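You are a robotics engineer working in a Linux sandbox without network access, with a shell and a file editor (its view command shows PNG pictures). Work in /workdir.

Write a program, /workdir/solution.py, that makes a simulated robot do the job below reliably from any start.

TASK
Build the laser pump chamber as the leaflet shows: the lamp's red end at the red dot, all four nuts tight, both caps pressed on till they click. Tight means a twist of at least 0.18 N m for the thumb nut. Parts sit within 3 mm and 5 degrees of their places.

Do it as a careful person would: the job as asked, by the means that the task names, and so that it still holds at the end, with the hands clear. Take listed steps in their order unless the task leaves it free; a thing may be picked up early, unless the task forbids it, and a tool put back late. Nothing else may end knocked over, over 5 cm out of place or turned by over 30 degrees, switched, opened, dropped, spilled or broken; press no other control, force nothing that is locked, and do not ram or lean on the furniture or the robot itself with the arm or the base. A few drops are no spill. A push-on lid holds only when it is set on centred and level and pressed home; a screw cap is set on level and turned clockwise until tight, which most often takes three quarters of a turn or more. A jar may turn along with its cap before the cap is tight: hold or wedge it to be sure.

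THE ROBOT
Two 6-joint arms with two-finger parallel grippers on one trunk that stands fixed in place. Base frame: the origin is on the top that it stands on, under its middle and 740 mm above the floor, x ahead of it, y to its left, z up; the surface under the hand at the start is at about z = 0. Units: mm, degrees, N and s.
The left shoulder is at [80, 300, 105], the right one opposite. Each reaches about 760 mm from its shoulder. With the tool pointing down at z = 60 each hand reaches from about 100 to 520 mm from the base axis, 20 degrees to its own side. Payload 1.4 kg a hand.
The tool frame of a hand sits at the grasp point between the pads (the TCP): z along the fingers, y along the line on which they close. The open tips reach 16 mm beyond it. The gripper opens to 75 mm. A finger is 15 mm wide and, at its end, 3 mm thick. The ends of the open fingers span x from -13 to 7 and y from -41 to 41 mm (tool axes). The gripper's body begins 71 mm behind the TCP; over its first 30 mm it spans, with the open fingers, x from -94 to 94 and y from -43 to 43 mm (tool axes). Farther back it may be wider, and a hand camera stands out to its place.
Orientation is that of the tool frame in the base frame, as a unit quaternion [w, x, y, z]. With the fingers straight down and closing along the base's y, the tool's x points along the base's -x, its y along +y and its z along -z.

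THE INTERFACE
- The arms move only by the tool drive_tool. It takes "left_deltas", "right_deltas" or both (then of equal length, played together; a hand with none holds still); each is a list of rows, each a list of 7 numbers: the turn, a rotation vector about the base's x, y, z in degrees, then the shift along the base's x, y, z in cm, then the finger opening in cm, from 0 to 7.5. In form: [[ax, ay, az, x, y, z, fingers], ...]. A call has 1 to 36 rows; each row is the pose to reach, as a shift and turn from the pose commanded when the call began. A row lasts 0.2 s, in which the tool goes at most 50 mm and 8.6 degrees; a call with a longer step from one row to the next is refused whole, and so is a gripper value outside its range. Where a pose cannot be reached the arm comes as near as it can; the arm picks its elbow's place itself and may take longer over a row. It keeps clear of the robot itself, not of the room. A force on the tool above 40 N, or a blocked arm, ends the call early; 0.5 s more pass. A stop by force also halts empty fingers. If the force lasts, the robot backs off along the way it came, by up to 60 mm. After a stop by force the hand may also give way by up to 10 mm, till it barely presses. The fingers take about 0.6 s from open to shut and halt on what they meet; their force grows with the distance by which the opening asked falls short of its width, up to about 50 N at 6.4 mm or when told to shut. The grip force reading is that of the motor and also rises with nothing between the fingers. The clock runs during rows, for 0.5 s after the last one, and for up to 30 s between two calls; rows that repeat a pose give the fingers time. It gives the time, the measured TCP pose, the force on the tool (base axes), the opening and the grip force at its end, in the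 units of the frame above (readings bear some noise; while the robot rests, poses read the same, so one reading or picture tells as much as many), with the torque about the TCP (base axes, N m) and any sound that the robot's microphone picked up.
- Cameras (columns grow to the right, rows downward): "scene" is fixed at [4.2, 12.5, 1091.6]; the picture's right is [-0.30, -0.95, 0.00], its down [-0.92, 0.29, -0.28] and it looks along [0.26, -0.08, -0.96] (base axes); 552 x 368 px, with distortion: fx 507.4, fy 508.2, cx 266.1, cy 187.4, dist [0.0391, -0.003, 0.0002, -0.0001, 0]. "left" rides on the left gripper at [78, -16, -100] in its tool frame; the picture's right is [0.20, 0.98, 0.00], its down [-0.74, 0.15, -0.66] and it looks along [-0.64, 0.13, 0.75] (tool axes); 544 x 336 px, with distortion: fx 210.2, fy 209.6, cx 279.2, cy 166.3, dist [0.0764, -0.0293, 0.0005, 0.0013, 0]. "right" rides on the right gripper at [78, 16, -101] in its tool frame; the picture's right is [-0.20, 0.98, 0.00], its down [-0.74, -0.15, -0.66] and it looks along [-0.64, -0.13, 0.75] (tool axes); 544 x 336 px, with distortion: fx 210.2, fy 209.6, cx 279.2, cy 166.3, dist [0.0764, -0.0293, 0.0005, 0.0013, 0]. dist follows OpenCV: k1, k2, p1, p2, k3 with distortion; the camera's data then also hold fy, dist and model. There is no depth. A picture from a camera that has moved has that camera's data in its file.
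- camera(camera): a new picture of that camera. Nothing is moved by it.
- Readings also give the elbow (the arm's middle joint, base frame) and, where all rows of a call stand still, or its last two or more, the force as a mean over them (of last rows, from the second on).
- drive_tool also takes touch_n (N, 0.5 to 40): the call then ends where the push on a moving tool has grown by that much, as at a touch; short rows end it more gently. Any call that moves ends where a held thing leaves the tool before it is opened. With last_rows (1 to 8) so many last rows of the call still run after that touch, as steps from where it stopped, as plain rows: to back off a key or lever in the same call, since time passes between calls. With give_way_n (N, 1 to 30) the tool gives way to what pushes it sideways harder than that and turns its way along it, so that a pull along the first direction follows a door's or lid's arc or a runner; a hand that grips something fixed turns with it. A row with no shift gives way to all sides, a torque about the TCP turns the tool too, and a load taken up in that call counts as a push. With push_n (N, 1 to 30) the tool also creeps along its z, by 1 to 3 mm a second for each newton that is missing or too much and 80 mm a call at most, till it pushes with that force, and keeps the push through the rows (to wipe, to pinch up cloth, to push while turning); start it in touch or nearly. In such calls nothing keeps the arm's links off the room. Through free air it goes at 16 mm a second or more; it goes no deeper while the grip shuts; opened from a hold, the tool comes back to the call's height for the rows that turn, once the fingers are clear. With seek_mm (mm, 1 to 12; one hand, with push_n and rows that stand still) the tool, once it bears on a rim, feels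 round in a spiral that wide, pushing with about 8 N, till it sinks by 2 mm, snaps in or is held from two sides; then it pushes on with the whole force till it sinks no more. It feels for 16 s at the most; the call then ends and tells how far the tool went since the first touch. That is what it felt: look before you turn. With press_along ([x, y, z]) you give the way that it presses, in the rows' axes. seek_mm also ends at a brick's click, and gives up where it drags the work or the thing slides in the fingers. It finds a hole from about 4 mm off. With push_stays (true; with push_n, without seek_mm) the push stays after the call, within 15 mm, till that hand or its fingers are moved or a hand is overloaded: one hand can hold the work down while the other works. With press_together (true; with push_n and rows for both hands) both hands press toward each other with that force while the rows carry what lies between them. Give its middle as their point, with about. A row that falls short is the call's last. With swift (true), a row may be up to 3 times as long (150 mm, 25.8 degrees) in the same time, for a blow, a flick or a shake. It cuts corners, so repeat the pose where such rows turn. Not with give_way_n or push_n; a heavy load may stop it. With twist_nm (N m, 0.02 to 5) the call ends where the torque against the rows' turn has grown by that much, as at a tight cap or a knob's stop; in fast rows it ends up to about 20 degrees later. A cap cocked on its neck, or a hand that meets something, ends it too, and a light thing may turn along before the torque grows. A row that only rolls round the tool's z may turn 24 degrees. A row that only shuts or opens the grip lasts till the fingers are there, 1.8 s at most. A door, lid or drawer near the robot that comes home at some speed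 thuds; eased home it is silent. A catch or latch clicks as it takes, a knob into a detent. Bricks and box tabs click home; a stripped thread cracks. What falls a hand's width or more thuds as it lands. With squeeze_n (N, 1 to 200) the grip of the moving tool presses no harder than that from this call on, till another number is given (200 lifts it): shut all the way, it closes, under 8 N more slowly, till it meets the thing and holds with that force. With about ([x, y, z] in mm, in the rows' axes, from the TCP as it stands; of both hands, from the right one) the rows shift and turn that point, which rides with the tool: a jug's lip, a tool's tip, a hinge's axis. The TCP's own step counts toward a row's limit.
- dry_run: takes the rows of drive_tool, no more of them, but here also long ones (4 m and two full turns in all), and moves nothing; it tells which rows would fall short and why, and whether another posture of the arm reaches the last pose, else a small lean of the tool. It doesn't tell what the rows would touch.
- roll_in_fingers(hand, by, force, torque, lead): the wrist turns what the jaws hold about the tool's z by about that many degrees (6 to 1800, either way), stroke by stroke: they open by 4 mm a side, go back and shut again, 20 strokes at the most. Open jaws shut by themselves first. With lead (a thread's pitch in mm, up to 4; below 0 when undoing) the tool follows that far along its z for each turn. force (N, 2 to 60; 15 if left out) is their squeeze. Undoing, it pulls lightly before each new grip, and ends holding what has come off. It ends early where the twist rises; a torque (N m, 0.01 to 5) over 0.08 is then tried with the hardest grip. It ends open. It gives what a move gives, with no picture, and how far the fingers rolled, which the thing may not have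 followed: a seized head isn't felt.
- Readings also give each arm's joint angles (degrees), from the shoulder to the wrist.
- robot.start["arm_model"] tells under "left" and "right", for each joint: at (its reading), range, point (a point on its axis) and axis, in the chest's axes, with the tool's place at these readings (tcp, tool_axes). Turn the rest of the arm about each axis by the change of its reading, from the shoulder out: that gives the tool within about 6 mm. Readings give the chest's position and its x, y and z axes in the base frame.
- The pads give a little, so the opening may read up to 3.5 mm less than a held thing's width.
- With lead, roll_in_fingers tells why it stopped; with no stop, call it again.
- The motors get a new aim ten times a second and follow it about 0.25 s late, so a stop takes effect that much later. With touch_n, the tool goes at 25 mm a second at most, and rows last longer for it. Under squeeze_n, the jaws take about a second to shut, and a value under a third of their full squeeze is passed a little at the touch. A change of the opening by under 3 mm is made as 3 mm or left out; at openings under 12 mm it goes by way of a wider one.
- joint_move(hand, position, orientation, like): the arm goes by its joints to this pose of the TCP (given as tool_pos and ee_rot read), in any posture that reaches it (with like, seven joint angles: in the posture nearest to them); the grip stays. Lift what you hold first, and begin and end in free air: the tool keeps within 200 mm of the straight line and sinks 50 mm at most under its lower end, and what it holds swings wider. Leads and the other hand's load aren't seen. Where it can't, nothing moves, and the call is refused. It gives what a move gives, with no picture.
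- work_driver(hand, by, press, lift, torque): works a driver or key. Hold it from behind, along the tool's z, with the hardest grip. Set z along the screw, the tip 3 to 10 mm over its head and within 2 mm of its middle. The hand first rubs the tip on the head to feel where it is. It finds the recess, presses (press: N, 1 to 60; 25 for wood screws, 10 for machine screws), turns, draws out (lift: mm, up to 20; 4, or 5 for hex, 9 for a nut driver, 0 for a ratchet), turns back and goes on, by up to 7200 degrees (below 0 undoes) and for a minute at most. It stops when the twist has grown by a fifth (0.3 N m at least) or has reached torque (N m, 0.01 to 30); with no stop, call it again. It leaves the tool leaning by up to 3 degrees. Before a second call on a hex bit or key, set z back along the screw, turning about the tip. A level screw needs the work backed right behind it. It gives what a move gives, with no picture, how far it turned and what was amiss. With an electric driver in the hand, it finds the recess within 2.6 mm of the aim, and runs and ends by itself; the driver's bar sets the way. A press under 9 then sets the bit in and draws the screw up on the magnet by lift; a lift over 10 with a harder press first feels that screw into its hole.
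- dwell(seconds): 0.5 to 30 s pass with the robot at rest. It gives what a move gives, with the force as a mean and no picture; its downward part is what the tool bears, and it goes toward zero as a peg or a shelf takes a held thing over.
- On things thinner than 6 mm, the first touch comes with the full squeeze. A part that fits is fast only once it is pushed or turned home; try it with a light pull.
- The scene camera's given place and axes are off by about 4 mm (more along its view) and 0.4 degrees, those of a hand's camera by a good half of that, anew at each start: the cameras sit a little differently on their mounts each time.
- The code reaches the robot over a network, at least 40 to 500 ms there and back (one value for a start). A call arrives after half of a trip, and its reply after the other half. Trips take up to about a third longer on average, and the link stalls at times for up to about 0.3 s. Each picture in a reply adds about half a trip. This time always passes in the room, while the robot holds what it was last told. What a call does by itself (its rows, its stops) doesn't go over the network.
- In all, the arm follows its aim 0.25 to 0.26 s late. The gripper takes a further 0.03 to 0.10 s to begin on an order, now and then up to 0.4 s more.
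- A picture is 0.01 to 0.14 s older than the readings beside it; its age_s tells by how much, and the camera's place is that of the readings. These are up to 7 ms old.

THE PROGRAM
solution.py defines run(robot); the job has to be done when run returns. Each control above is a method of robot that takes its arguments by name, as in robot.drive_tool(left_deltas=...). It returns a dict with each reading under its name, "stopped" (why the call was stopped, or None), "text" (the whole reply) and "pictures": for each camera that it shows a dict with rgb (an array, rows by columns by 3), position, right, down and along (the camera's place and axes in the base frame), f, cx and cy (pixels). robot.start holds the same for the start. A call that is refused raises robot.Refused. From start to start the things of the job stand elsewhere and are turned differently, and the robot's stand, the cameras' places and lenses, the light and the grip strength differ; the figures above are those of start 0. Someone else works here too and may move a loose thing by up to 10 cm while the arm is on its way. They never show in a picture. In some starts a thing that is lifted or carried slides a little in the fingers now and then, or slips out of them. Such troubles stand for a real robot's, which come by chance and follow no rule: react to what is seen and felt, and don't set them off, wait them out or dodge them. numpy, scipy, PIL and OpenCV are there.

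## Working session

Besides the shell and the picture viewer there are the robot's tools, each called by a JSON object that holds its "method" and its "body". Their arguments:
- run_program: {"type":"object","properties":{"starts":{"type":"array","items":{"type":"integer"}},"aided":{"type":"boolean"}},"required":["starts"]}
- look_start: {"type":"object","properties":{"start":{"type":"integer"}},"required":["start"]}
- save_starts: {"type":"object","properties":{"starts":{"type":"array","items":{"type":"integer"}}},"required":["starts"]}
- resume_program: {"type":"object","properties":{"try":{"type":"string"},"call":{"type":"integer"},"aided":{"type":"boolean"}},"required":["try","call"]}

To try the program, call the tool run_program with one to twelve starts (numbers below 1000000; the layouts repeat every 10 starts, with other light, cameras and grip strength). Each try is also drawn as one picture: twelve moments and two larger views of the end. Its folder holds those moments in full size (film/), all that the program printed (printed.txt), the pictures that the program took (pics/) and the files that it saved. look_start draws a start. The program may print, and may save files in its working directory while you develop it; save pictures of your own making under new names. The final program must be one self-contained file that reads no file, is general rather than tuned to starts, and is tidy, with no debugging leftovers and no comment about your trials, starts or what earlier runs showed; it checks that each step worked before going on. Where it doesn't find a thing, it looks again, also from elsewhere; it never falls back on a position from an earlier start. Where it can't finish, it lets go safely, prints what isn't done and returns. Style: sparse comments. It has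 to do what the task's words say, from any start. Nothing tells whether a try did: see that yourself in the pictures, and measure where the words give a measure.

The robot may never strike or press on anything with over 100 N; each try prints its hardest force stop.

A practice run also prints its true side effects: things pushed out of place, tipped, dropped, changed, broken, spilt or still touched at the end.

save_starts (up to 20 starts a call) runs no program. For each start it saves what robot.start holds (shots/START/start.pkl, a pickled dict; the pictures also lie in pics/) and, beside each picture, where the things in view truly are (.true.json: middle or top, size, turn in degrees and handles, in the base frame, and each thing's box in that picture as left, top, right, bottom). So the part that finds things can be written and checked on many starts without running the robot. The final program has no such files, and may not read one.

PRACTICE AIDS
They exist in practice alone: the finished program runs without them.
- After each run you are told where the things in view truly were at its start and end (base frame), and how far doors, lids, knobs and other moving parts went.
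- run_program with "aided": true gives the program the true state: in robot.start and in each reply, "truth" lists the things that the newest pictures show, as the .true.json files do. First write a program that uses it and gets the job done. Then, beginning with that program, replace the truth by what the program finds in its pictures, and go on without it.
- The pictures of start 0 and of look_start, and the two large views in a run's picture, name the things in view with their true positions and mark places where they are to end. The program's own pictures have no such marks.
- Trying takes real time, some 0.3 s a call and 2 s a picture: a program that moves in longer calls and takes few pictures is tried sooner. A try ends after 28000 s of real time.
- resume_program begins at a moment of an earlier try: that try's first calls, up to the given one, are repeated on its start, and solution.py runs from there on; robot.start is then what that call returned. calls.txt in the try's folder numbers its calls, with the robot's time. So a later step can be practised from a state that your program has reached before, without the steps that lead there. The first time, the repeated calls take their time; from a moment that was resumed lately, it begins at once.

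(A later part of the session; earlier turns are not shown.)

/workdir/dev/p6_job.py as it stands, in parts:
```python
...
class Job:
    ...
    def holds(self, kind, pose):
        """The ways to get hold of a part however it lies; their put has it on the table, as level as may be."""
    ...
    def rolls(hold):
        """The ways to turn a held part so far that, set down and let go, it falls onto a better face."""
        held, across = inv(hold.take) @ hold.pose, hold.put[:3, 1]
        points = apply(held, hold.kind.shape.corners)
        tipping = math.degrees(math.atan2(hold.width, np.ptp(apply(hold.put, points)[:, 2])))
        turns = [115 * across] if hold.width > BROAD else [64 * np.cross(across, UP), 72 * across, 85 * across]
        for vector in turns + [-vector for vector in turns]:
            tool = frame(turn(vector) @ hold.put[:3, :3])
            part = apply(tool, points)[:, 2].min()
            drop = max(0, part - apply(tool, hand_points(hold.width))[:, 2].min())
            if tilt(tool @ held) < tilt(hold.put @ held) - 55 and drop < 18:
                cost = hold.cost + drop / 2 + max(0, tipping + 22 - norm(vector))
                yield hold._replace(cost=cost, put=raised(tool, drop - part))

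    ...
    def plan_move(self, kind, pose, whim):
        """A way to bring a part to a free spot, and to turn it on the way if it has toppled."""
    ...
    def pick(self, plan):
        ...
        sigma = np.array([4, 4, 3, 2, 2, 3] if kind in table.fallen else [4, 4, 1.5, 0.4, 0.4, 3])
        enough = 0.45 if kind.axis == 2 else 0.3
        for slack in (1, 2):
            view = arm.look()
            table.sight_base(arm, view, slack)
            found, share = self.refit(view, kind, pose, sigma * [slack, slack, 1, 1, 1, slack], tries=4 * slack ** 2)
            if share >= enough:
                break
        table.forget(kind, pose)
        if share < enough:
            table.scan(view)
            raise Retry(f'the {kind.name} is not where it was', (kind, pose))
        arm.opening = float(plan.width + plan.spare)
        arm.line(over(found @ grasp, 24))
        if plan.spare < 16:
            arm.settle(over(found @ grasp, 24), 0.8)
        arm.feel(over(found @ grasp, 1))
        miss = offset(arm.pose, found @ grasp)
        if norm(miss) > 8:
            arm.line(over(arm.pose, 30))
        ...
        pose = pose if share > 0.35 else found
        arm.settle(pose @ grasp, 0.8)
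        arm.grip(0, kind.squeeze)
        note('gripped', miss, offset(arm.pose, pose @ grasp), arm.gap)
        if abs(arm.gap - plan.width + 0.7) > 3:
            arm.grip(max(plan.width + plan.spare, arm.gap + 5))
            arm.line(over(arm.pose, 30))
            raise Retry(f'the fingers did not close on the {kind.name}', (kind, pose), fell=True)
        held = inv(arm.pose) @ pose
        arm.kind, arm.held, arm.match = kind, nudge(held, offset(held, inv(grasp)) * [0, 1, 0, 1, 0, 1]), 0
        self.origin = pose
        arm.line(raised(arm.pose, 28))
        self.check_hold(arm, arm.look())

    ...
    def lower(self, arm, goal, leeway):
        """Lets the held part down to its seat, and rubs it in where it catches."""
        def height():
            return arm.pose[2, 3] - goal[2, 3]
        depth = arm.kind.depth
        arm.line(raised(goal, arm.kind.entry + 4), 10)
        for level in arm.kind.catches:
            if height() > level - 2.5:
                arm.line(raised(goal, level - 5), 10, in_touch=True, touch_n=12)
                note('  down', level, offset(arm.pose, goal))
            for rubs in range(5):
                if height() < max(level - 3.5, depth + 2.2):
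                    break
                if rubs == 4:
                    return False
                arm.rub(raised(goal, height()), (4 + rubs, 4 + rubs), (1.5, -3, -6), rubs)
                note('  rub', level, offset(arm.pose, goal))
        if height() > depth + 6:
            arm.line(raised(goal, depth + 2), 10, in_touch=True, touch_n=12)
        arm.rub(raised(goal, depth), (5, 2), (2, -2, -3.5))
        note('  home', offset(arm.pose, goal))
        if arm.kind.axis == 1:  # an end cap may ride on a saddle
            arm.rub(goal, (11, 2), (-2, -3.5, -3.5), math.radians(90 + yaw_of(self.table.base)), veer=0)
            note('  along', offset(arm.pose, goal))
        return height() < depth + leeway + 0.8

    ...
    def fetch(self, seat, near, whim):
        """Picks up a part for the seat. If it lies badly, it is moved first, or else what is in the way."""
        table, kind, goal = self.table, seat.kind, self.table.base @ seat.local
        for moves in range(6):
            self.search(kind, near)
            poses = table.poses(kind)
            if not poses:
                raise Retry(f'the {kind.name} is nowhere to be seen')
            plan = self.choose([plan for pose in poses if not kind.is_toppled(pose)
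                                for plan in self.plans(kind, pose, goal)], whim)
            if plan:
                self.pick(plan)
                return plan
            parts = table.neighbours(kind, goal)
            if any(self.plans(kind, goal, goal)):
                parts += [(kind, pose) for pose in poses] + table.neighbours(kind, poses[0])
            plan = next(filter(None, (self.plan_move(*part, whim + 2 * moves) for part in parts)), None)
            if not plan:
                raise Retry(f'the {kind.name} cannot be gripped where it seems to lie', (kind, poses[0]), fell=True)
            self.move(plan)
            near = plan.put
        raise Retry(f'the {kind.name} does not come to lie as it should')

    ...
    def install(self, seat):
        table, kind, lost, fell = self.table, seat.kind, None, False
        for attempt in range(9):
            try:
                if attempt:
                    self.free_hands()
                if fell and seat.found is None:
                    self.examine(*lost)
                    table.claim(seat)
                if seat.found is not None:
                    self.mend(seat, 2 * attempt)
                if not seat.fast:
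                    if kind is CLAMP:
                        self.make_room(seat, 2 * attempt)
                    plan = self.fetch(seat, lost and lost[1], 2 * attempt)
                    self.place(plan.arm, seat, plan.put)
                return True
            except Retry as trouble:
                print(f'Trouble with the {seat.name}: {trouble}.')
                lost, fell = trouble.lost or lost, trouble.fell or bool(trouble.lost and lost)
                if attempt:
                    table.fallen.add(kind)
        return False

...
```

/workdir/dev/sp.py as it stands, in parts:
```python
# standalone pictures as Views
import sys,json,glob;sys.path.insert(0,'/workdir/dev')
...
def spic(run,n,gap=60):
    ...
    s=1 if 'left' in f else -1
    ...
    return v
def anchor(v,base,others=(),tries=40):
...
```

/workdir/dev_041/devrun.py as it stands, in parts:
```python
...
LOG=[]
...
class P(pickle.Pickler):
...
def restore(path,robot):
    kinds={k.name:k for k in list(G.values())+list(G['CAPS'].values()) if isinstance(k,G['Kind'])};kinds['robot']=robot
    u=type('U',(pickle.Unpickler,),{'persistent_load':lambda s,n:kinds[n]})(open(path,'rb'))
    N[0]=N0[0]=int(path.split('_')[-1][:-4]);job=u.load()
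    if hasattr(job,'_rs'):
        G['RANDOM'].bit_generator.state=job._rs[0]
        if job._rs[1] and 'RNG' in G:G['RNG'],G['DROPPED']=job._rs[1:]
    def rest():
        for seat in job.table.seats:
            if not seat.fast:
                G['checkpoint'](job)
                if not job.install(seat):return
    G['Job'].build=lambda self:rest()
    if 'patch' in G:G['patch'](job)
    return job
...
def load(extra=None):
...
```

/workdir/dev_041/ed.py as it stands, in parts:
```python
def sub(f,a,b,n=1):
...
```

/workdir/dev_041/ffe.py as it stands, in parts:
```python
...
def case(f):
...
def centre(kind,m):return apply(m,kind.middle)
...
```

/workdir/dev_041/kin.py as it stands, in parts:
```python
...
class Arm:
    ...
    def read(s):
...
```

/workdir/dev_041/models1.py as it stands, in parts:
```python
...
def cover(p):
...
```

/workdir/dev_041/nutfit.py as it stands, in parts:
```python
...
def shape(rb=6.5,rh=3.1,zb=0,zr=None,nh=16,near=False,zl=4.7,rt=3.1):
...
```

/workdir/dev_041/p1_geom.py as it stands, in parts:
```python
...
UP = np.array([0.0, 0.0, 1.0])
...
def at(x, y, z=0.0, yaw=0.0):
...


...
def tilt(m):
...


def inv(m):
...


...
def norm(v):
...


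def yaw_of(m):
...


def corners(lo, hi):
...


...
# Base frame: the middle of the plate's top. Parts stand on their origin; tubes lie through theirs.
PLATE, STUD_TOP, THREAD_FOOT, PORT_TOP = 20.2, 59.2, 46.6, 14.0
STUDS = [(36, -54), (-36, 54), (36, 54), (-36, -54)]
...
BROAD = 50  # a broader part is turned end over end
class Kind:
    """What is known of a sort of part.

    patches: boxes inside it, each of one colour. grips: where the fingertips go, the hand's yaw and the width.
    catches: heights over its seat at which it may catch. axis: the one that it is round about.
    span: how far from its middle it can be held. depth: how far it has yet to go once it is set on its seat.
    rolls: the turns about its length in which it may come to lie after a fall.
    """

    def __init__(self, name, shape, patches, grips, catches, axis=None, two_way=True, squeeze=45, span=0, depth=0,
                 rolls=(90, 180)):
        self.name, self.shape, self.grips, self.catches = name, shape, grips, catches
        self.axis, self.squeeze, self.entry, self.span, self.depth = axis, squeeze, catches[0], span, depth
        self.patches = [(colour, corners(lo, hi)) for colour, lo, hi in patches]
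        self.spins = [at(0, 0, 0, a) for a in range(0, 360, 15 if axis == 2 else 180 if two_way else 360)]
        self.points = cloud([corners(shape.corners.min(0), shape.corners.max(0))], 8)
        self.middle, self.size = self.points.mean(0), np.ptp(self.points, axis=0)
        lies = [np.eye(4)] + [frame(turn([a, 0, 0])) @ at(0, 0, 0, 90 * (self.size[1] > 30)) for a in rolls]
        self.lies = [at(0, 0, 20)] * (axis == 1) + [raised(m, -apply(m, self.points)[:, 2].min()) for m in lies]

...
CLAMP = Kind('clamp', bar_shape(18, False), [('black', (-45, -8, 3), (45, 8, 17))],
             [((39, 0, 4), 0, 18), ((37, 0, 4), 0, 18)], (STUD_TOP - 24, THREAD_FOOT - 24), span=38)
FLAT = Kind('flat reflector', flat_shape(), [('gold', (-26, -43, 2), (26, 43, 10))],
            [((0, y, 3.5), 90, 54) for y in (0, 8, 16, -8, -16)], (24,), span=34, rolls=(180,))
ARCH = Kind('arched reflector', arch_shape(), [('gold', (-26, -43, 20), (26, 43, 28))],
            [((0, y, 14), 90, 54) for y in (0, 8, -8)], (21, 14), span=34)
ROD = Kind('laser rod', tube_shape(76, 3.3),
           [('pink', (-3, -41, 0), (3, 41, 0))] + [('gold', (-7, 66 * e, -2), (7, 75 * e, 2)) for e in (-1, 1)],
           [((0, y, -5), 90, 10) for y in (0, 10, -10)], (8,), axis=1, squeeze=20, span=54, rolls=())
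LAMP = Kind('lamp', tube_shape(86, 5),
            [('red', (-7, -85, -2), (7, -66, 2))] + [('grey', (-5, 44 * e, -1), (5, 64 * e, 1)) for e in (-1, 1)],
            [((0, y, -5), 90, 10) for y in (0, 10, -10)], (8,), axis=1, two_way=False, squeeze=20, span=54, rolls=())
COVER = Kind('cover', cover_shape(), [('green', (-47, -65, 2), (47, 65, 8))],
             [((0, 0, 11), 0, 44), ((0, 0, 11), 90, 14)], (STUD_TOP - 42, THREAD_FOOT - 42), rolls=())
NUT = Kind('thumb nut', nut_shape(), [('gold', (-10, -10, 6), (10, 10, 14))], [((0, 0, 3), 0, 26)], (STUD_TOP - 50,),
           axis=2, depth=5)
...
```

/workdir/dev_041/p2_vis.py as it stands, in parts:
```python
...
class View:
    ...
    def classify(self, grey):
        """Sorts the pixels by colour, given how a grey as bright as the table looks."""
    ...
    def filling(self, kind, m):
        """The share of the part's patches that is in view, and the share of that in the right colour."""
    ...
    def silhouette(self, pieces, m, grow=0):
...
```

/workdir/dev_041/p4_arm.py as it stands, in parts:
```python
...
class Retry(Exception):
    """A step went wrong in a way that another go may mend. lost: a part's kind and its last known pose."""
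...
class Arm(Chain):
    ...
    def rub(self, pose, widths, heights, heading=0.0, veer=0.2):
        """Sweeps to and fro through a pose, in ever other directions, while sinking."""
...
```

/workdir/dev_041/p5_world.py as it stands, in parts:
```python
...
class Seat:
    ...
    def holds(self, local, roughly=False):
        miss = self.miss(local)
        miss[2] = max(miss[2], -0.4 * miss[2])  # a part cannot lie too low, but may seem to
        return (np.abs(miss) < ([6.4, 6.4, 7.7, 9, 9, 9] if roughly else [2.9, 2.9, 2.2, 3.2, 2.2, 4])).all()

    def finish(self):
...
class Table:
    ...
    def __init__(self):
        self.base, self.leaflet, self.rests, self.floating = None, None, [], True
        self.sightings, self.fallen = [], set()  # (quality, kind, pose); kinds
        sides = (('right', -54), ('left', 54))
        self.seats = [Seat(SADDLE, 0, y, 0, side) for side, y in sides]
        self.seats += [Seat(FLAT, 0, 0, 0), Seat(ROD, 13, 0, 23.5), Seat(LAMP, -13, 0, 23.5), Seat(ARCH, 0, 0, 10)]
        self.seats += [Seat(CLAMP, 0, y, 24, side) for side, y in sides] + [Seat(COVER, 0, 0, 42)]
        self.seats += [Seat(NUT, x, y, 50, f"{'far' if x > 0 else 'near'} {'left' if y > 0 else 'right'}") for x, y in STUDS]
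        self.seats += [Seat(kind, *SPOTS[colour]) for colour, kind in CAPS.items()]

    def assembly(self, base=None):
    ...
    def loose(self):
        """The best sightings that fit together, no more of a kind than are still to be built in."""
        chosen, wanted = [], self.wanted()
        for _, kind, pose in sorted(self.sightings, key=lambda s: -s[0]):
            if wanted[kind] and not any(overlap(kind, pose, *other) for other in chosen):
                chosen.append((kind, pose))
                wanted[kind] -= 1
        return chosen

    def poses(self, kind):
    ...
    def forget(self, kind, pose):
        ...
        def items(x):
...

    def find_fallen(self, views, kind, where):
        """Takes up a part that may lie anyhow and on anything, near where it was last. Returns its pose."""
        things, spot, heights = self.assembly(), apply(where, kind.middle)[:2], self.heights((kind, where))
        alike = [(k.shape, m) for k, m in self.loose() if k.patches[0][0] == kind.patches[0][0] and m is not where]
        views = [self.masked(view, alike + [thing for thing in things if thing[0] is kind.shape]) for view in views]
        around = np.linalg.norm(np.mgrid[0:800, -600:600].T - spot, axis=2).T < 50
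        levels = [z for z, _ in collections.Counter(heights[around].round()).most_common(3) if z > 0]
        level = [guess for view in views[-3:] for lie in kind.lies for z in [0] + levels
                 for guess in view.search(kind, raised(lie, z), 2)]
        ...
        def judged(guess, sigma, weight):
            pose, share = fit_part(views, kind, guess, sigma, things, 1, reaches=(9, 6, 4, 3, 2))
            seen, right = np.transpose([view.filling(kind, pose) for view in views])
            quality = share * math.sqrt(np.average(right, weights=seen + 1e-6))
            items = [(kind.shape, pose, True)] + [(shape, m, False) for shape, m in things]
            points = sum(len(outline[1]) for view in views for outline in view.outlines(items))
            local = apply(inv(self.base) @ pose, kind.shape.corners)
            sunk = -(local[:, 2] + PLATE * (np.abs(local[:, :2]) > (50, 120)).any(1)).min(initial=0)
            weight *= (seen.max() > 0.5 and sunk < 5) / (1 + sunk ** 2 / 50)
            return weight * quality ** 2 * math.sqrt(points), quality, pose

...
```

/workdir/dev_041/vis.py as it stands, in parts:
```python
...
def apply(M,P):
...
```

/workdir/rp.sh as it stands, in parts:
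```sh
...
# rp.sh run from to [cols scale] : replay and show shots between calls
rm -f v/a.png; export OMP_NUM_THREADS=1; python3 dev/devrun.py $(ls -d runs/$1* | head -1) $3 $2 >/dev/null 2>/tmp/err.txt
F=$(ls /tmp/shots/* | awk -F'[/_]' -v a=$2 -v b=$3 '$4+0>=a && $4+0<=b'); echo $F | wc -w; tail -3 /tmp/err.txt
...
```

```bash
cd /workdir && cat > /tmp/c.py <<'EOF'
import sys;sys.path.insert(0,'/workdir/dev')
import devrun;devrun.load();G=devrun.G;globals().update({k:v for k,v in G.items() if not k.startswith('__')})
job=devrun.restore('/workdir/runs/039_start120/state_223.pkl',None);tb=job.table
Job.is_open=lambda *a:True
for xy,yaw in(((300,-290),20),((290,-320),50),((320,-280),60)):
  for k in (2,1):
    pose=at(*xy,0,yaw-90+90)@CLAMP.lies[k]@at(0,0,0,0)
    tb.sightings=[s for s in tb.sightings if s[1] is not CLAMP]+[(1,CLAMP,pose)]
    plain=list(job.holds(CLAMP,pose));rolled=[r for h in plain for r in job.rolls(h)]
    for whim in (0,6):
        devrun.LOG.clear();p=job.plan_move(CLAMP,pose,whim)
        part=p.put@inv(p.take)@pose
        print(xy,k,round(tilt(pose)),len(plain),len(rolled),devrun.LOG[-1],'part tilt',round(tilt(part)),'low',apply(part,CLAMP.shape.corners)[:,2].min().round(1),'long axis z',part[2,0].round(2))
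EOF
OMP_NUM_THREADS=1 python3 /tmp/c.py
```

```text
(300, -290) 2 180 12 34 #223 plan clamp 0.38 right 16 12.00 [3.3 0.0 -8.8] 20.00 -0.00 [320.0 -300.0 55.2] 60.00 part tilt 108 low 0.0 long axis z 0.95
(300, -290) 2 180 12 34 #223 plan clamp 1.32 right 16 12.00 [3.3 0.0 -8.8] 20.00 -30.00 [320.0 -300.0 55.2] 60.00 part tilt 108 low 0.0 long axis z 0.95
(300, -290) 1 90 6 4 #223 plan clamp 1.16 right 16 0.00 [0.0 17.0 9.0] 20.00 60.00 [320.0 -300.0 21.0] 64.00 part tilt 26 low 1.5 long axis z -0.0
(300, -290) 1 90 6 4 #223 plan clamp 1.38 right 16 12.00 [-3.3 17.8 9.0] 20.00 30.00 [320.0 -330.0 22.9] 64.61 part tilt 26 low 3.0 long axis z -0.0
(290, -320) 2 180 12 32 #223 plan clamp 0.46 right 16 12.00 [3.3 -0.0 -8.8] 50.00 -0.00 [320.0 -300.0 55.2] 60.00 part tilt 108 low 0.0 long axis z 0.95
(290, -320) 2 180 12 32 #223 plan clamp 0.46 right 16 12.00 [3.3 -0.0 -8.8] 50.00 -0.00 [320.0 -300.0 55.2] 60.00 part tilt 108 low 0.0 long axis z 0.95
(290, -320) 1 90 7 5 #223 plan clamp 1.16 right 16 0.00 [12.7 17.0 9.0] 50.00 30.00 [290.0 -330.0 21.0] 64.00 part tilt 26 low 1.5 long axis z 0.0
(290, -320) 1 90 7 5 #223 plan clamp 1.16 right 16 0.00 [12.7 17.0 9.0] 50.00 30.00 [290.0 -330.0 21.0] 64.00 part tilt 26 low 1.5 long axis z 0.0
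(320, -280) 2 180 14 36 #223 plan clamp 0.39 right 16 12.00 [3.3 0.0 -8.8] 60.00 -0.00 [320.0 -300.0 55.2] 60.00 part tilt 108 low 0.0 long axis z 0.95
(320, -280) 2 180 14 36 #223 plan clamp 2.10 right 16 12.00 [-3.3 0.0 -8.8] 60.00 120.00 [320.0 -300.0 55.2] 60.00 part tilt 108 low 0.0 long axis z -0.95
(320, -280) 1 90 11 7 #223 plan clamp 1.17 right 16 0.00 [0.0 17.0 9.0] 60.00 60.00 [320.0 -300.0 21.0] 64.00 part tilt 26 low 1.5 long axis z -0.0
(320, -280) 1 90 11 7 #223 plan clamp 2.21 right 16 0.00 [0.0 17.0 9.0] 60.00 30.00 [320.0 -360.0 21.0] 64.00 part tilt 26 low 1.5 long axis z -0.0
```

```bash
cd /workdir && cat dev/ed.py dev/ffe.py ffe.sh; ls ff | tr '\n' ' '; grep -iE "nut|cap" /tmp/ffe_new.txt | cut -c1-200
```

```text
def sub(f,a,b,n=1):
    s=open(f).read();assert a in s,(f,a);open(f,'w').write(s.replace(a,b,n))
def between(f,a,b,new):
    s=open(f).read();i=s.index(a);j=s.index(b,i) if b else len(s);open(f,'w').write(s[:i]+new+s[j:])
p1,p2,p3,p4,p5,p6=['/workdir/dev/'+x+'.py' for x in('p1_geom','p2_vis','p3_kin','p4_arm','p5_world','p6_job')]
exec(open('/workdir/dev/sv.py').read())
import time,os
def case(f):
    kinds={k.name:k for k in list(devrun.G.values())+list(CAPS.values()) if isinstance(k,Kind)};kinds['robot']=None
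    c=type('U',(pickle.Unpickler,),{'persistent_load':lambda s,n:kinds[n]})(open(f,'rb')).load()
    if isinstance(c[0],Job):
        tb=c[0].table;l=tb.leaflet
        if len(l)==4:tb.leaflet=np.vstack([l[:2],l[:2]+(l[2:]-l[:2])*18/250,l[2:]])
        for v in c[1]:
            old=v.colours['grey'].copy();best=None
            for a in c[0].arms:
                v.classify(a.grey);d=(v.colours['grey']!=old).sum()
                if best is None or d<best[0]:best=(d,v.colours)
            v.colours=best[1]
    return c
def centre(kind,m):return apply(m,kind.middle)
def one(f,draw=False):
    job,views,kind,spot,T=case(f);tb=job.table;n=len(tb.sightings);t=time.time();devrun.LOG.clear()
    old=list(tb.sightings);tb.find_fallen(views,kind,spot if spot.ndim==2 else at(*spot,150)@at(*-kind.middle));spot=spot if spot.ndim==1 else centre(kind,spot)[:2];new=[s for s in tb.sightings if not any(s is o for o in old) and s[0]>1]
    T=[t_ for t_ in T if devrun.NAMES[kind.name] in t_['name']]
    tr=min(T,key=lambda t_:norm(np.array(t_['centre'])[:2]-spot),default=None)
    if new:
        q,_,m=new[0];c=centre(kind,m);tr=min(T,key=lambda t_:norm(np.array(t_['centre'])-c),default=None)
        s=f"q{q-1:.2f} tilt{tilt(m):.0f} err{(c-tr['centre']).round(0) if tr else c.round()}"
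        if draw:
            for v in views:shot(v,[(kind.shape,m,True)])
    else:s='NONE'
    print(f[3:-4],kind.name[:6],s,'T',tr and (np.round(tr['centre']).astype(int).tolist(),tr['tilt']),f'{time.time()-t:.0f}s')
if __name__=='__main__':
    if os.environ.get('D'):os.system('rm -rf /tmp/shots;mkdir -p /tmp/shots');devrun.SHOT[0]='/tmp/shots'
    for f in sys.argv[1:]:
        one(f,os.environ.get('D'))
        if os.environ.get('D'):print('\n'.join(l[:400] for l in devrun.LOG))
#!/bin/bash
cd /workdir; export OMP_NUM_THREADS=1
ls ff/${1:-}*.pkl | xargs -P2 -n4 python3 dev/ffe.py 2>&1 | sort | cut -c1-200
027_60_107.pkl 027_61_130.pkl 027_62_82.pkl 027_63_216.pkl 027_63_278.pkl 027_63_297.pkl 027_63_324.pkl 027_63_642.pkl 027_64_58.pkl 027_65_169.pkl 027_65_213.pkl 027_65_318.pkl 027_65_540.pkl 027_66_1093.pkl 027_66_131.pkl 027_66_175.pkl 027_66_216.pkl 027_66_472.pkl 027_66_574.pkl 027_66_858.pkl 027_66_882.pkl 027_66_906.pkl 027_67_118.pkl 027_67_194.pkl 027_67_235.pkl 027_67_254.pkl 027_67_344.pkl 027_67_94.pkl 027_68_618.pkl 027_68_70.pkl 027_69_596.pkl 029_60_108.pkl 029_60_155.pkl 029_60_161.pkl 029_60_204.pkl 029_60_247.pkl 029_60_293.pkl 029_60_479.pkl 029_60_485.pkl 029_60_619.pkl 029_62_120.pkl 029_62_173.pkl 029_62_267.pkl 029_62_320.pkl 029_62_326.pkl 029_62_369.pkl 029_62_376.pkl 029_62_470.pkl 029_62_476.pkl 029_63_104.pkl 029_64_114.pkl 029_64_159.pkl 029_64_165.pkl 029_64_218.pkl 029_64_224.pkl 029_64_59.pkl 029_65_109.pkl 029_65_177.pkl 029_65_217.pkl 029_65_225.pkl 029_67_110.pkl 029_67_161.pkl 029_67_208.pkl 029_67_214.pkl 029_67_235.pkl 029_67_305.pkl 029_67_350.pkl 029_67_356.pkl 029_67_428.pkl 029_67_449.pkl 029_67_507.pkl 029_67_678.pkl 029_67_702.pkl 029_67_727.pkl 029_67_778.pkl 029_67_81.pkl 029_67_87.pkl 031_100_1002.pkl 031_100_1028.pkl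 031_100_1053.pkl 031_100_1075.pkl 031_100_1081.pkl 031_100_1106.pkl 031_100_1130.pkl 031_100_1156.pkl 031_100_303.pkl 031_100_311.pkl 031_100_58.pkl 031_100_641.pkl 031_100_66.pkl 031_100_666.pkl 031_100_690.pkl 031_100_714.pkl 031_100_739.pkl 031_100_762.pkl 031_100_787.pkl 031_100_811.pkl 031_100_837.pkl 031_100_861.pkl 031_100_884.pkl 031_100_908.pkl 031_100_931.pkl 031_100_953.pkl 031_100_977.pkl 032_101_61.pkl 032_101_74.pkl 032_101_83.pkl 032_104_199.pkl 032_104_206.pkl 032_110_348.pkl 032_110_379.pkl 039_118_157.pkl 
```

```bash
cd /workdir && cp -r dev dev_bak13 && python3 - <<'EOF'
exec(open('dev/ed.py').read())
sub(p6,"""        turns = [115 * across] if hold.width > BROAD else [64 * np.cross(across, UP), 72 * across, 85 * across]
""","""        turns = [115 * across] if hold.width > BROAD else [64 * np.cross(across, UP)]
        turns += [72 * across, 85 * across] * (hold.kind.axis == 2)
""")
sub(p6,"""        if arm.kind.axis == 1:  # an end cap may ride on a saddle
            arm.rub(goal, (11, 2), (-2, -3.5, -3.5), math.radians(90 + yaw_of(self.table.base)), veer=0)
""","""        if arm.kind in (FLAT, ARCH, ROD, LAMP):  # an edge may ride on a rail, or an end cap on a saddle
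            heading = math.radians(yaw_of(self.table.base) + 90 * (arm.kind.axis == 1))
            arm.rub(goal, (11, 2), (-2, -3.5, -3.5), heading, veer=0)
""")
sub(p5,"""        return (np.abs(miss) < ([6.4, 6.4, 7.7, 9, 9, 9] if roughly else [2.9, 2.9, 2.2, 3.2, 2.2, 4])).all()
""","""        limits = [6.4, 6.4, 7.7, 9, 9, 9] if roughly else [self.kind.play, 2.9, 2.2, 3.2, 2.2, 4]
        return (np.abs(miss) < limits).all()
""")
sub(p1,"""    rolls: the turns about its length in which it may come to lie after a fall.
""","""    rolls: the turns about its length in which it may come to lie after a fall.
    play: how far across the base it may seem from its seat when it is home.
""")
sub(p1,"""                 rolls=(90, 180)):
        self.name, self.shape, self.grips, self.catches = name, shape, grips, catches
""","""                 rolls=(90, 180), play=2.9):
        self.name, self.shape, self.grips, self.catches, self.play = name, shape, grips, catches, play
""")
sub(p1,"(24,), span=34, rolls=(180,))","(24,), span=34, rolls=(180,), play=1.2)")
sub(p1,"(21, 14), span=34)","(21, 14), span=34, play=1.8)")
EOF
cat > /tmp/d.py <<'EOF'
import sys;sys.path.insert(0,'/workdir/dev')
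from ffe import *
for f in sys.argv[1:]:
    job,views,kind,spot,T=case(f);tb=job.table
    if kind.axis!=2:continue
    where=spot if spot.ndim==2 else at(*spot,150)@at(*-kind.middle)
    old=list(tb.sightings);m=tb.find_fallen(views,kind,where);new=[s for s in tb.sightings if not any(s is o for o in old) and s[0]>1]
    T=[t for t in T if devrun.NAMES[kind.name] in t['name']];c=centre(kind,m)
    tr=min(T,key=lambda t:norm(np.array(t['centre'])-c),default=None)
    fl=np.array([v.filling(kind,m) for v in views])
    print(f[3:-4],kind.name[:6],f'q{new[0][0]-1:.2f}' if new else 'NONE',c.round(),f'tilt{tilt(m):.0f}','err',round(norm(c-tr['centre'])) if tr else '?','seen',fl[:,0].round(2),'right',fl[:,1].round(2),flush=True)
EOF
export OMP_NUM_THREADS=1; time (ls ff/*.pkl | xargs -P2 -n8 python3 /tmp/d.py 2>&1 | sort | cut -c1-170)
```

```text
    print(f[3:-4],kind.name[:6],f'q{new[0][0]-1:.2f}' if new else 'NONE',c.round(),f'tilt{tilt(m):.0f}','err',round(norm(c-tr['centre'])) if tr else '?','seen',fl[:,0].ro
    print(f[3:-4],kind.name[:6],f'q{new[0][0]-1:.2f}' if new else 'NONE',c.round(),f'tilt{tilt(m):.0f}','err',round(norm(c-tr['centre'])) if tr else '?','seen',fl[:,0].ro
    print(f[3:-4],kind.name[:6],f'q{new[0][0]-1:.2f}' if new else 'NONE',c.round(),f'tilt{tilt(m):.0f}','err',round(norm(c-tr['centre'])) if tr else '?','seen',fl[:,0].ro
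    print(f[3:-4],kind.name[:6],f'q{new[0][0]-1:.2f}' if new else 'NONE',c.round(),f'tilt{tilt(m):.0f}','err',round(norm(c-tr['centre'])) if tr else '?','seen',fl[:,0].ro
    print(f[3:-4],kind.name[:6],f'q{new[0][0]-1:.2f}' if new else 'NONE',c.round(),f'tilt{tilt(m):.0f}','err',round(norm(c-tr['centre'])) if tr else '?','seen',fl[:,0].ro
    print(f[3:-4],kind.name[:6],f'q{new[0][0]-1:.2f}' if new else 'NONE',c.round(),f'tilt{tilt(m):.0f}','err',round(norm(c-tr['centre'])) if tr else '?','seen',fl[:,0].ro
    print(f[3:-4],kind.name[:6],f'q{new[0][0]-1:.2f}' if new else 'NONE',c.round(),f'tilt{tilt(m):.0f}','err',round(norm(c-tr['centre'])) if tr else '?','seen',fl[:,0].ro
    print(f[3:-4],kind.name[:6],f'q{new[0][0]-1:.2f}' if new else 'NONE',c.round(),f'tilt{tilt(m):.0f}','err',round(norm(c-tr['centre'])) if tr else '?','seen',fl[:,0].ro
    print(f[3:-4],kind.name[:6],f'q{new[0][0]-1:.2f}' if new else 'NONE',c.round(),f'tilt{tilt(m):.0f}','err',round(norm(c-tr['centre'])) if tr else '?','seen',fl[:,0].ro
    print(f[3:-4],kind.name[:6],f'q{new[0][0]-1:.2f}' if new else 'NONE',c.round(),f'tilt{tilt(m):.0f}','err',round(norm(c-tr['centre'])) if tr else '?','seen',fl[:,0].ro
    print(f[3:-4],kind.name[:6],f'q{new[0][0]-1:.2f}' if new else 'NONE',c.round(),f'tilt{tilt(m):.0f}','err',round(norm(c-tr['centre'])) if tr else '?','seen',fl[:,0].ro
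    print(f[3:-4],kind.name[:6],f'q{new[0][0]-1:.2f}' if new else 'NONE',c.round(),f'tilt{tilt(m):.0f}','err',round(norm(c-tr['centre'])) if tr else '?','seen',fl[:,0].ro
    ~~~~~^^^^^^^^^^^^^^^^^^^^^^^^^^^^^^^^^^^^^^^^^^^^^^^^^^^^^^^^^^^^^^^^^^^^^^^^^^^^^^^^^^^^^^^^^^^^^^^^^^^^^^^^^^^^^^^^^^^^^^^^^^^^^^^^^^^^^^^^^^^^^^^^^^^^^^^^^^^^^^^^^
    ~~~~~^^^^^^^^^^^^^^^^^^^^^^^^^^^^^^^^^^^^^^^^^^^^^^^^^^^^^^^^^^^^^^^^^^^^^^^^^^^^^^^^^^^^^^^^^^^^^^^^^^^^^^^^^^^^^^^^^^^^^^^^^^^^^^^^^^^^^^^^^^^^^^^^^^^^^^^^^^^^^^^^^
    ~~~~~^^^^^^^^^^^^^^^^^^^^^^^^^^^^^^^^^^^^^^^^^^^^^^^^^^^^^^^^^^^^^^^^^^^^^^^^^^^^^^^^^^^^^^^^^^^^^^^^^^^^^^^^^^^^^^^^^^^^^^^^^^^^^^^^^^^^^^^^^^^^^^^^^^^^^^^^^^^^^^^^^
    ~~~~~^^^^^^^^^^^^^^^^^^^^^^^^^^^^^^^^^^^^^^^^^^^^^^^^^^^^^^^^^^^^^^^^^^^^^^^^^^^^^^^^^^^^^^^^^^^^^^^^^^^^^^^^^^^^^^^^^^^^^^^^^^^^^^^^^^^^^^^^^^^^^^^^^^^^^^^^^^^^^^^^^
    ~~~~~^^^^^^^^^^^^^^^^^^^^^^^^^^^^^^^^^^^^^^^^^^^^^^^^^^^^^^^^^^^^^^^^^^^^^^^^^^^^^^^^^^^^^^^^^^^^^^^^^^^^^^^^^^^^^^^^^^^^^^^^^^^^^^^^^^^^^^^^^^^^^^^^^^^^^^^^^^^^^^^^^
    ~~~~~^^^^^^^^^^^^^^^^^^^^^^^^^^^^^^^^^^^^^^^^^^^^^^^^^^^^^^^^^^^^^^^^^^^^^^^^^^^^^^^^^^^^^^^^^^^^^^^^^^^^^^^^^^^^^^^^^^^^^^^^^^^^^^^^^^^^^^^^^^^^^^^^^^^^^^^^^^^^^^^^^
    ~~~~~^^^^^^^^^^^^^^^^^^^^^^^^^^^^^^^^^^^^^^^^^^^^^^^^^^^^^^^^^^^^^^^^^^^^^^^^^^^^^^^^^^^^^^^^^^^^^^^^^^^^^^^^^^^^^^^^^^^^^^^^^^^^^^^^^^^^^^^^^^^^^^^^^^^^^^^^^^^^^^^^^
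    ~~~~~^^^^^^^^^^^^^^^^^^^^^^^^^^^^^^^^^^^^^^^^^^^^^^^^^^^^^^^^^^^^^^^^^^^^^^^^^^^^^^^^^^^^^^^^^^^^^^^^^^^^^^^^^^^^^^^^^^^^^^^^^^^^^^^^^^^^^^^^^^^^^^^^^^^^^^^^^^^^^^^^^
    ~~~~~^^^^^^^^^^^^^^^^^^^^^^^^^^^^^^^^^^^^^^^^^^^^^^^^^^^^^^^^^^^^^^^^^^^^^^^^^^^^^^^^^^^^^^^^^^^^^^^^^^^^^^^^^^^^^^^^^^^^^^^^^^^^^^^^^^^^^^^^^^^^^^^^^^^^^^^^^^^^^^^^^
    ~~~~~^^^^^^^^^^^^^^^^^^^^^^^^^^^^^^^^^^^^^^^^^^^^^^^^^^^^^^^^^^^^^^^^^^^^^^^^^^^^^^^^^^^^^^^^^^^^^^^^^^^^^^^^^^^^^^^^^^^^^^^^^^^^^^^^^^^^^^^^^^^^^^^^^^^^^^^^^^^^^^^^^
    ~~~~~^^^^^^^^^^^^^^^^^^^^^^^^^^^^^^^^^^^^^^^^^^^^^^^^^^^^^^^^^^^^^^^^^^^^^^^^^^^^^^^^^^^^^^^^^^^^^^^^^^^^^^^^^^^^^^^^^^^^^^^^^^^^^^^^^^^^^^^^^^^^^^^^^^^^^^^^^^^^^^^^^
    ~~~~~^^^^^^^^^^^^^^^^^^^^^^^^^^^^^^^^^^^^^^^^^^^^^^^^^^^^^^^^^^^^^^^^^^^^^^^^^^^^^^^^^^^^^^^^^^^^^^^^^^^^^^^^^^^^^^^^^^^^^^^^^^^^^^^^^^^^^^^^^^^^^^^^^^^^^^^^^^^^^^^^^
  File "/tmp/d.py", line 11, in <module>
  File "/tmp/d.py", line 11, in <module>
  File "/tmp/d.py", line 11, in <module>
  File "/tmp/d.py", line 11, in <module>
  File "/tmp/d.py", line 11, in <module>
  File "/tmp/d.py", line 11, in <module>
  File "/tmp/d.py", line 11, in <module>
  File "/tmp/d.py", line 11, in <module>
  File "/tmp/d.py", line 11, in <module>
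  File "/tmp/d.py", line 11, in <module>
  File "/tmp/d.py", line 11, in <module>
  File "/tmp/d.py", line 11, in <module>
Traceback (most recent call last):
Traceback (most recent call last):
Traceback (most recent call last):
Traceback (most recent call last):
Traceback (most recent call last):
Traceback (most recent call last):
Traceback (most recent call last):
Traceback (most recent call last):
Traceback (most recent call last):
Traceback (most recent call last):
Traceback (most recent call last):
Traceback (most recent call last):
TypeError: <lambda>() got an unexpected keyword argument 'flush'
TypeError: <lambda>() got an unexpected keyword argument 'flush'
TypeError: <lambda>() got an unexpected keyword argument 'flush'
TypeError: <lambda>() got an unexpected keyword argument 'flush'
TypeError: <lambda>() got an unexpected keyword argument 'flush'
TypeError: <lambda>() got an unexpected keyword argument 'flush'
TypeError: <lambda>() got an unexpected keyword argument 'flush'
TypeError: <lambda>() got an unexpected keyword argument 'flush'
TypeError: <lambda>() got an unexpected keyword argument 'flush'
TypeError: <lambda>() got an unexpected keyword argument 'flush'
TypeError: <lambda>() got an unexpected keyword argument 'flush'
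TypeError: <lambda>() got an unexpected keyword argument 'flush'
real	0m41.643s
user	1m17.162s
sys	0m1.746s
```

```bash
cd /workdir && sed -i 's/,flush=True//' /tmp/d.py && export OMP_NUM_THREADS=1; (ls ff/*.pkl | xargs -P2 -n8 python3 /tmp/d.py 2>&1 | sort | cut -c1-170 | head -60); grep -E "CHECK|PLACED.*nut" runs/039_start121/notes.txt | tail -10; grep world runs/039_start121/notes.txt | cut -c1-90
```

```text
027_63_642 thumb  q0.61 [327. -55.  77.] tilt1 err 1 seen [1. 1. 1.] right [0.94 0.97 0.87]
027_65_540 thumb  q0.56 [461. -17.   8.] tilt0 err 2 seen [1. 1.] right [0.95 0.93]
027_66_1093 thumb  q0.59 [468. 303.  15.] tilt91 err 4 seen [1. 1. 1.] right [0.96 0.99 0.92]
027_66_858 thumb  q0.52 [ 439. -328.   10.] tilt90 err ? seen [1. 1. 1.] right [0.97 0.99 0.97]
027_66_882 thumb  q0.57 [ 473. -300.    5.] tilt180 err ? seen [1. 1. 1.] right [0.93 0.93 0.96]
027_66_906 thumb  q0.57 [ 477. -343.    5.] tilt180 err ? seen [1. 1. 1.] right [0.95 0.94 0.95]
027_68_618 thumb  q0.52 [427. -38.  13.] tilt90 err 5 seen [1. 1. 1.] right [0.99 0.44 0.97]
027_69_596 thumb  q0.60 [467. -33.   7.] tilt0 err 2 seen [1. 1. 1.] right [0.93 0.93 0.95]
029_60_479 thumb  q0.74 [ 366. -160.    7.] tilt0 err 1 seen [0. 1. 0.] right [0.   0.92 0.  ]
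029_60_485 thumb  q0.69 [ 366. -160.    7.] tilt0 err 1 seen [0. 1. 0. 1. 1. 1.] right [0.   0.92 0.   0.95 0.95 0.97]
029_60_619 blue c q0.46 [388.  87.  29.] tilt90 err 6 seen [1. 1. 1.] right [0.81 0.23 0.75]
029_62_470 thumb  q0.79 [455. -85.   6.] tilt180 err 2 seen [1. 1. 1.] right [0.94 0.95 0.97]
029_62_476 thumb  q0.67 [454. -85.   7.] tilt180 err 2 seen [1. 1. 1. 1. 1. 1.] right [0.95 0.95 0.97 0.95 0.93 0.96]
029_67_678 blue c q0.67 [452. 139.  10.] tilt180 err 3 seen [1. 1. 1.] right [0.81 0.86 0.82]
029_67_702 blue c q0.56 [474. 236.   8.] tilt90 err 4 seen [1. 1. 1.] right [0.89 0.68 0.82]
029_67_727 blue c q0.59 [472. 357.  10.] tilt0 err 4 seen [1. 1. 1.] right [0.89 0.82 0.86]
029_67_778 orange NONE [ 357. -107.   29.] tilt9 err 94 seen [1. 1. 1.] right [0.67 0.1  0.62]
031_100_1002 thumb  q0.66 [452. 339.   8.] tilt180 err 8 seen [1. 1. 1.] right [0.94 0.92 0.95]
031_100_1028 thumb  q0.75 [488. 332.   6.] tilt180 err 24 seen [1. 1. 1.] right [0.95 0.94 0.94]
031_100_1053 thumb  q0.71 [454. 358.   8.] tilt180 err 24 seen [1. 1. 1.] right [0.97 0.95 0.92]
031_100_1075 thumb  q0.71 [509. 348.   7.] tilt180 err 8 seen [1.  1.  0.6] right [0.97 0.93 0.9 ]
031_100_1081 thumb  q0.65 [509. 347.   7.] tilt180 err 8 seen [1.   1.   0.59 1.   1.   1.  ] right [0.96 0.94 0.9  0.95 0.95 0.95]
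031_100_1106 thumb  q0.67 [459. 358.   7.] tilt180 err 9 seen [1. 1. 1.] right [0.94 0.92 0.96]
031_100_1130 thumb  q0.67 [484. 339.   6.] tilt180 err 8 seen [1. 1. 1.] right [0.95 0.95 0.96]
031_100_1156 thumb  q0.63 [482. 338.   7.] tilt180 err 8 seen [1. 1. 1.] right [0.93 0.92 0.95]
031_100_303 thumb  q0.63 [435.  28.   7.] tilt180 err 4 seen [0.75 1.   0.99] right [0.24 0.96 0.69]
031_100_311 thumb  q0.52 [435.  28.   8.] tilt180 err 4 seen [0.71 1.   0.99 1.   1.   1.  ] right [0.22 0.97 0.73 0.99 0.1  0.93]
031_100_641 thumb  q0.73 [485. 330.   6.] tilt180 err 8 seen [1. 1. 1.] right [0.95 0.95 0.94]
031_100_666 thumb  q0.69 [456. 362.   7.] tilt180 err 27 seen [1. 1. 1.] right [0.95 0.95 0.92]
031_100_690 thumb  q0.72 [453. 355.   8.] tilt180 err 20 seen [1. 1. 1.] right [0.93 0.93 0.95]
031_100_714 thumb  q0.62 [455. 351.   9.] tilt180 err 8 seen [1. 1. 1.] right [0.95 0.96 0.95]
031_100_739 thumb  q0.71 [455. 350.   7.] tilt180 err 20 seen [1. 1. 1.] right [0.96 0.95 0.91]
031_100_762 thumb  q0.65 [457. 353.   7.] tilt180 err 8 seen [1. 1. 1.] right [0.95 0.94 0.93]
031_100_787 thumb  q0.72 [486. 339.   8.] tilt180 err 7 seen [1. 1. 1.] right [0.94 0.94 0.94]
031_100_811 thumb  q0.71 [487. 326.   8.] tilt180 err 8 seen [1. 1. 1.] right [0.95 0.94 0.95]
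031_100_837 thumb  q0.62 [456. 355.   8.] tilt180 err 9 seen [1. 1. 1.] right [0.92 0.93 0.96]
031_100_861 thumb  q0.68 [481. 321.   6.] tilt180 err 8 seen [1. 1. 1.] right [0.95 0.96 0.92]
031_100_884 thumb  q0.74 [482. 340.   7.] tilt180 err 8 seen [1. 1. 1.] right [0.95 0.95 0.95]
031_100_908 thumb  q0.61 [454. 350.   8.] tilt180 err 8 seen [1. 1. 1.] right [0.91 0.96 0.92]
031_100_931 thumb  q0.72 [481. 321.   7.] tilt180 err 18 seen [1. 1. 1.] right [0.94 0.97 0.95]
031_100_953 thumb  q0.71 [465. 277.   6.] tilt180 err 7 seen [0.85 1.   1.  ] right [0.94 0.93 0.93]
031_100_977 thumb  q0.75 [479. 185.   6.] tilt180 err 18 seen [1. 1. 1.] right [0.92 0.94 0.95]
#278 CHECKPOINT
#362 PLACED far right thumb nut 0.79 [0.0 -0.2 0.1 -0.2 0.2 -0.0] T[369.0 -104.0 77.0]y-5t0
#362 CHECKPOINT
#445 PLACED near left thumb nut 0.75 [-0.1 -0.2 -0.0 0.3 -0.1 0.0] T[297.0 4.0 77.0]y-24t0
#445 CHECKPOINT
#546 PLACED far left thumb nut 0.75 [0.2 -0.0 -0.6 -0.1 0.2 0.0] T[369.0 4.0 77.0]y-88t0
#546 CHECKPOINT
#628 PLACED near right thumb nut 0.75 [0.1 -0.2 0.5 -0.1 0.2 0.0] T[297.0 -104.0 77.0]y10t0
#628 CHECKPOINT
#658 CHECKPOINT
#40 world [333.0 -50.3 20.2] [524.0 -253.0 0.0 524.0 183.0 0.0] [('saddle', [254.0, -274.0
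```

```bash
cd /workdir && cat > /tmp/e.py <<'EOF'
exec(open('/workdir/dev/sp.py').read())
import pickle
job=devrun.restore('/workdir/runs/039_start121/state_546.pkl',None);tb=job.table;arm=job.arms[0]
b=tb.base;tb.base=at(333,-50.3,PLATE)
oth=[(sh,inv(tb.base)@m,sh in(COVER.shape,NUT.shape)) for sh,m in tb.assembly()[1:]]
for tag,pics in(('a',(801,803,805)),('b',(813,815,817)),('c',(836,838,840)),('d',(872,874,876))):
    views=[]
    for n in pics:
        v=spic('041_start131',n,75);x,s=anchor(v,(333,-50.3),oth,25)
        plate=np.log(4+np.median(v.image[v.free&v.silhouette([corners((-50,-122,0),(10,-116,0))],tb.base)],0)) if 0 else None
        v.classify(arm.grey);print(n,x.round(1),round(s,2));views.append(v)
    devrun.P(open(f'/workdir/ff/041_131_{tag}.pkl','wb')).dump((job,views,NUT,at(361,-50,70),[dict(name='thumb nut',centre=[460,-18,8],tilt=0)]))
EOF
export OMP_NUM_THREADS=1; python3 /tmp/e.py; python3 /tmp/d.py ff/041_131_*
```

```text
801 [-1.5 -6.2  1.  -0.7  1.9 -2.3] 0.7
803 [-1.5 -8.7  0.3 -0.6  1.8 -2.2] 0.78
805 [  2.5 -10.6   1.5  -0.9   1.2  -1.9] 0.72
813 [-2.8 -8.1  0.8 -0.7  2.3 -2. ] 0.75
815 [-2.9 -4.9  1.2 -0.8  1.8 -1.9] 0.69
817 [  0.  -11.8   0.1  -1.    1.9  -1.9] 0.72
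836 [-2.1 -8.9  0.8 -0.6  1.8 -2.3] 0.74
838 [-2.5 -6.   1.6 -0.7  1.9 -2.2] 0.69
840 [  1.9 -10.8   1.9  -0.8   1.6  -1.7] 0.73
872 [-3.7 -6.2  0.6 -0.7  1.7 -2.1] 0.73
874 [-1.3 -9.4  0.8 -0.8  1.8 -2.1] 0.76
876 [-1.8 -3.9  1.3 -0.8  1.8 -2.1] 0.7
041_131_a thumb  q0.71 [460. -18.   8.] tilt0 err 1 seen [1.   0.99 0.  ] right [0.97 0.94 0.  ]
041_131_b thumb  q0.69 [460. -19.   8.] tilt0 err 1 seen [1. 1. 1.] right [0.92 0.98 0.93]
041_131_c thumb  q0.71 [460. -18.   8.] tilt0 err 0 seen [1. 1. 0.] right [0.93 0.95 0.  ]
041_131_d thumb  q0.68 [460. -17.   7.] tilt0 err 1 seen [1.   1.   0.83] right [0.96 0.95 0.98]
```

```bash
cd /workdir && cat > /tmp/f.py <<'EOF'
import sys;sys.path.insert(0,'/workdir/dev')
from ffe import *
for t in 'abcd':
    job,views,kind,spot,T=case(f'ff/041_131_{t}.pkl');tb=job.table
    tb.sightings=[s for s in tb.sightings if s[1] is not NUT]+[(.6,NUT,at(460,-18,0))]
    devrun.P(open(f'/workdir/ff/041_131_{t}.pkl','wb')).dump((job,views,kind,spot,T))
EOF
export OMP_NUM_THREADS=1; python3 /tmp/f.py; python3 /tmp/d.py ff/041_131_*  ff/041_131_*
```

```text
041_131_a thumb  q0.44 [357. -52.  77.] tilt71 err 129 seen [1. 1. 1.] right [0.53 1.   0.71]
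041_131_b thumb  q0.55 [360. -65.  69.] tilt51 err 127 seen [1. 1. 1.] right [0.97 0.94 0.75]
041_131_c thumb  q0.44 [360. -42.  70.] tilt120 err 120 seen [1. 1. 1.] right [0.71 0.64 0.67]
041_131_d thumb  q0.58 [360. -65.  70.] tilt50 err 127 seen [1. 1. 1.] right [0.86 0.73 0.79]
041_131_a thumb  q0.44 [360. -59.  71.] tilt113 err 125 seen [1. 1. 1.] right [0.7  0.7  0.68]
041_131_b thumb  q0.52 [360. -55.  69.] tilt51 err 123 seen [1. 1. 1.] right [0.95 0.92 0.79]
041_131_c thumb  q0.44 [360. -42.  70.] tilt119 err 120 seen [1. 1. 1.] right [0.71 0.62 0.68]
041_131_d thumb  q0.52 [357. -56.  74.] tilt55 err 128 seen [1. 1. 1.] right [0.97 0.74 0.82]
```

```bash
cd /workdir && python3 - <<'EOF'
exec(open('dev/ed.py').read())
sub(p5,"""            local = apply(inv(self.base) @ pose, kind.shape.corners)
            sunk = -(local[:, 2] + PLATE * (np.abs(local[:, :2]) > (50, 120)).any(1)).min(initial=0)
""","""            sunk = self.sunk(kind, pose)
""")
sub(p5,"""    def find_fallen(self""","""    def sunk(self, kind, pose):
        \"\"\"How deep a part would stick in the table, the plate or the cover.\"\"\"
        x, y, z = apply(inv(self.base) @ pose, kind.shape.corners).T
        on_cover = (not self.wanted()[COVER]) & (abs(x) < 45) & (abs(y) < 63) & (z > 30)
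        return (np.select([on_cover, (abs(x) < 50) & (abs(y) < 120)], [COVER_TOP, 0], -PLATE) - z).max(initial=0)

    def find_fallen(self""")
sub(p1,"PLATE, STUD_TOP, THREAD_FOOT, PORT_TOP = 20.2, 59.2, 46.6, 14.0","PLATE, STUD_TOP, THREAD_FOOT, COVER_TOP, PORT_TOP = 20.2, 59.2, 46.6, 49.8, 14.0")
sub(p5,"""        self.sightings, self.fallen = [], set()  # (quality, kind, pose); kinds
""","""        self.sightings, self.misses, self.fallen = [], [], set()  # (quality, kind, pose); (kind, pose); kinds
""")
sub(p5,"""        chosen, wanted = [], self.wanted()
        for _, kind, pose in sorted(self.sightings, key=lambda s: -s[0]):
""","""        def trust(quality, kind, pose):
            return quality * 0.4 ** sum(k is kind and norm(m[:3, 3] - pose[:3, 3]) < 40 for k, m in self.misses)
        chosen, wanted = [], self.wanted()
        for _, kind, pose in sorted(self.sightings, key=lambda s: -trust(*s)):
""")
sub(p6,"""        table.forget(kind, pose)
        if share < enough:
""","""        table.forget(kind, pose)
        table.misses.append((kind, pose))
        if share < enough:
""")
sub(p6,"""        held = inv(arm.pose) @ pose
        arm.kind, arm.held""","""        table.misses.pop()
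        held = inv(arm.pose) @ pose
        arm.kind, arm.held""")
sub(p6,"""            if not plan:
                raise Retry(f'the {kind.name} cannot""","""            if not plan:
                table.misses.append((kind, poses[0]))
                raise Retry(f'the {kind.name} cannot""")
sub(p6,"for attempt in range(9):","for attempt in range(12):")
sub('dev/ffe.py',"        tb=c[0].table;l=tb.leaflet\n","        tb=c[0].table;l=tb.leaflet;tb.__dict__.setdefault('misses',[])\n")
sub('dev/devrun.py',"job=u.load()\n","job=u.load();job.table.__dict__.setdefault('misses',[])\n")
EOF
export OMP_NUM_THREADS=1; python3 /tmp/d.py ff/041_131_*  ff/041_131_* ff/027_63_642.pkl
```

```text
041_131_a thumb  q0.38 [305. -64.  83.] tilt93 err 178 seen [1.   0.99 1.  ] right [0.32 0.99 0.61]
041_131_b thumb  q0.34 [358. -56.  82.] tilt90 err 132 seen [1. 1. 1.] right [0.52 0.37 1.  ]
041_131_c thumb  q0.35 [304. -56.  82.] tilt90 err 177 seen [1. 1. 1.] right [1.   0.35 0.62]
041_131_d thumb  q0.37 [356. -60.  82.] tilt72 err 134 seen [1. 1. 1.] right [0.51 0.75 0.45]
041_131_a thumb  q0.39 [305. -66.  82.] tilt93 err 178 seen [1. 1. 1.] right [0.36 0.99 0.66]
041_131_b thumb  q0.34 [358. -56.  82.] tilt90 err 132 seen [1. 1. 1.] right [0.52 0.37 1.  ]
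041_131_c thumb  q0.35 [304. -56.  82.] tilt90 err 177 seen [1. 1. 1.] right [1.   0.35 0.62]
041_131_d thumb  q0.36 [359. -59.  82.] tilt97 err 132 seen [1. 1. 1.] right [0.42 1.   0.37]
027_63_642 thumb  q0.61 [327. -55.  77.] tilt1 err 1 seen [1. 1. 1.] right [0.94 0.97 0.87]
```

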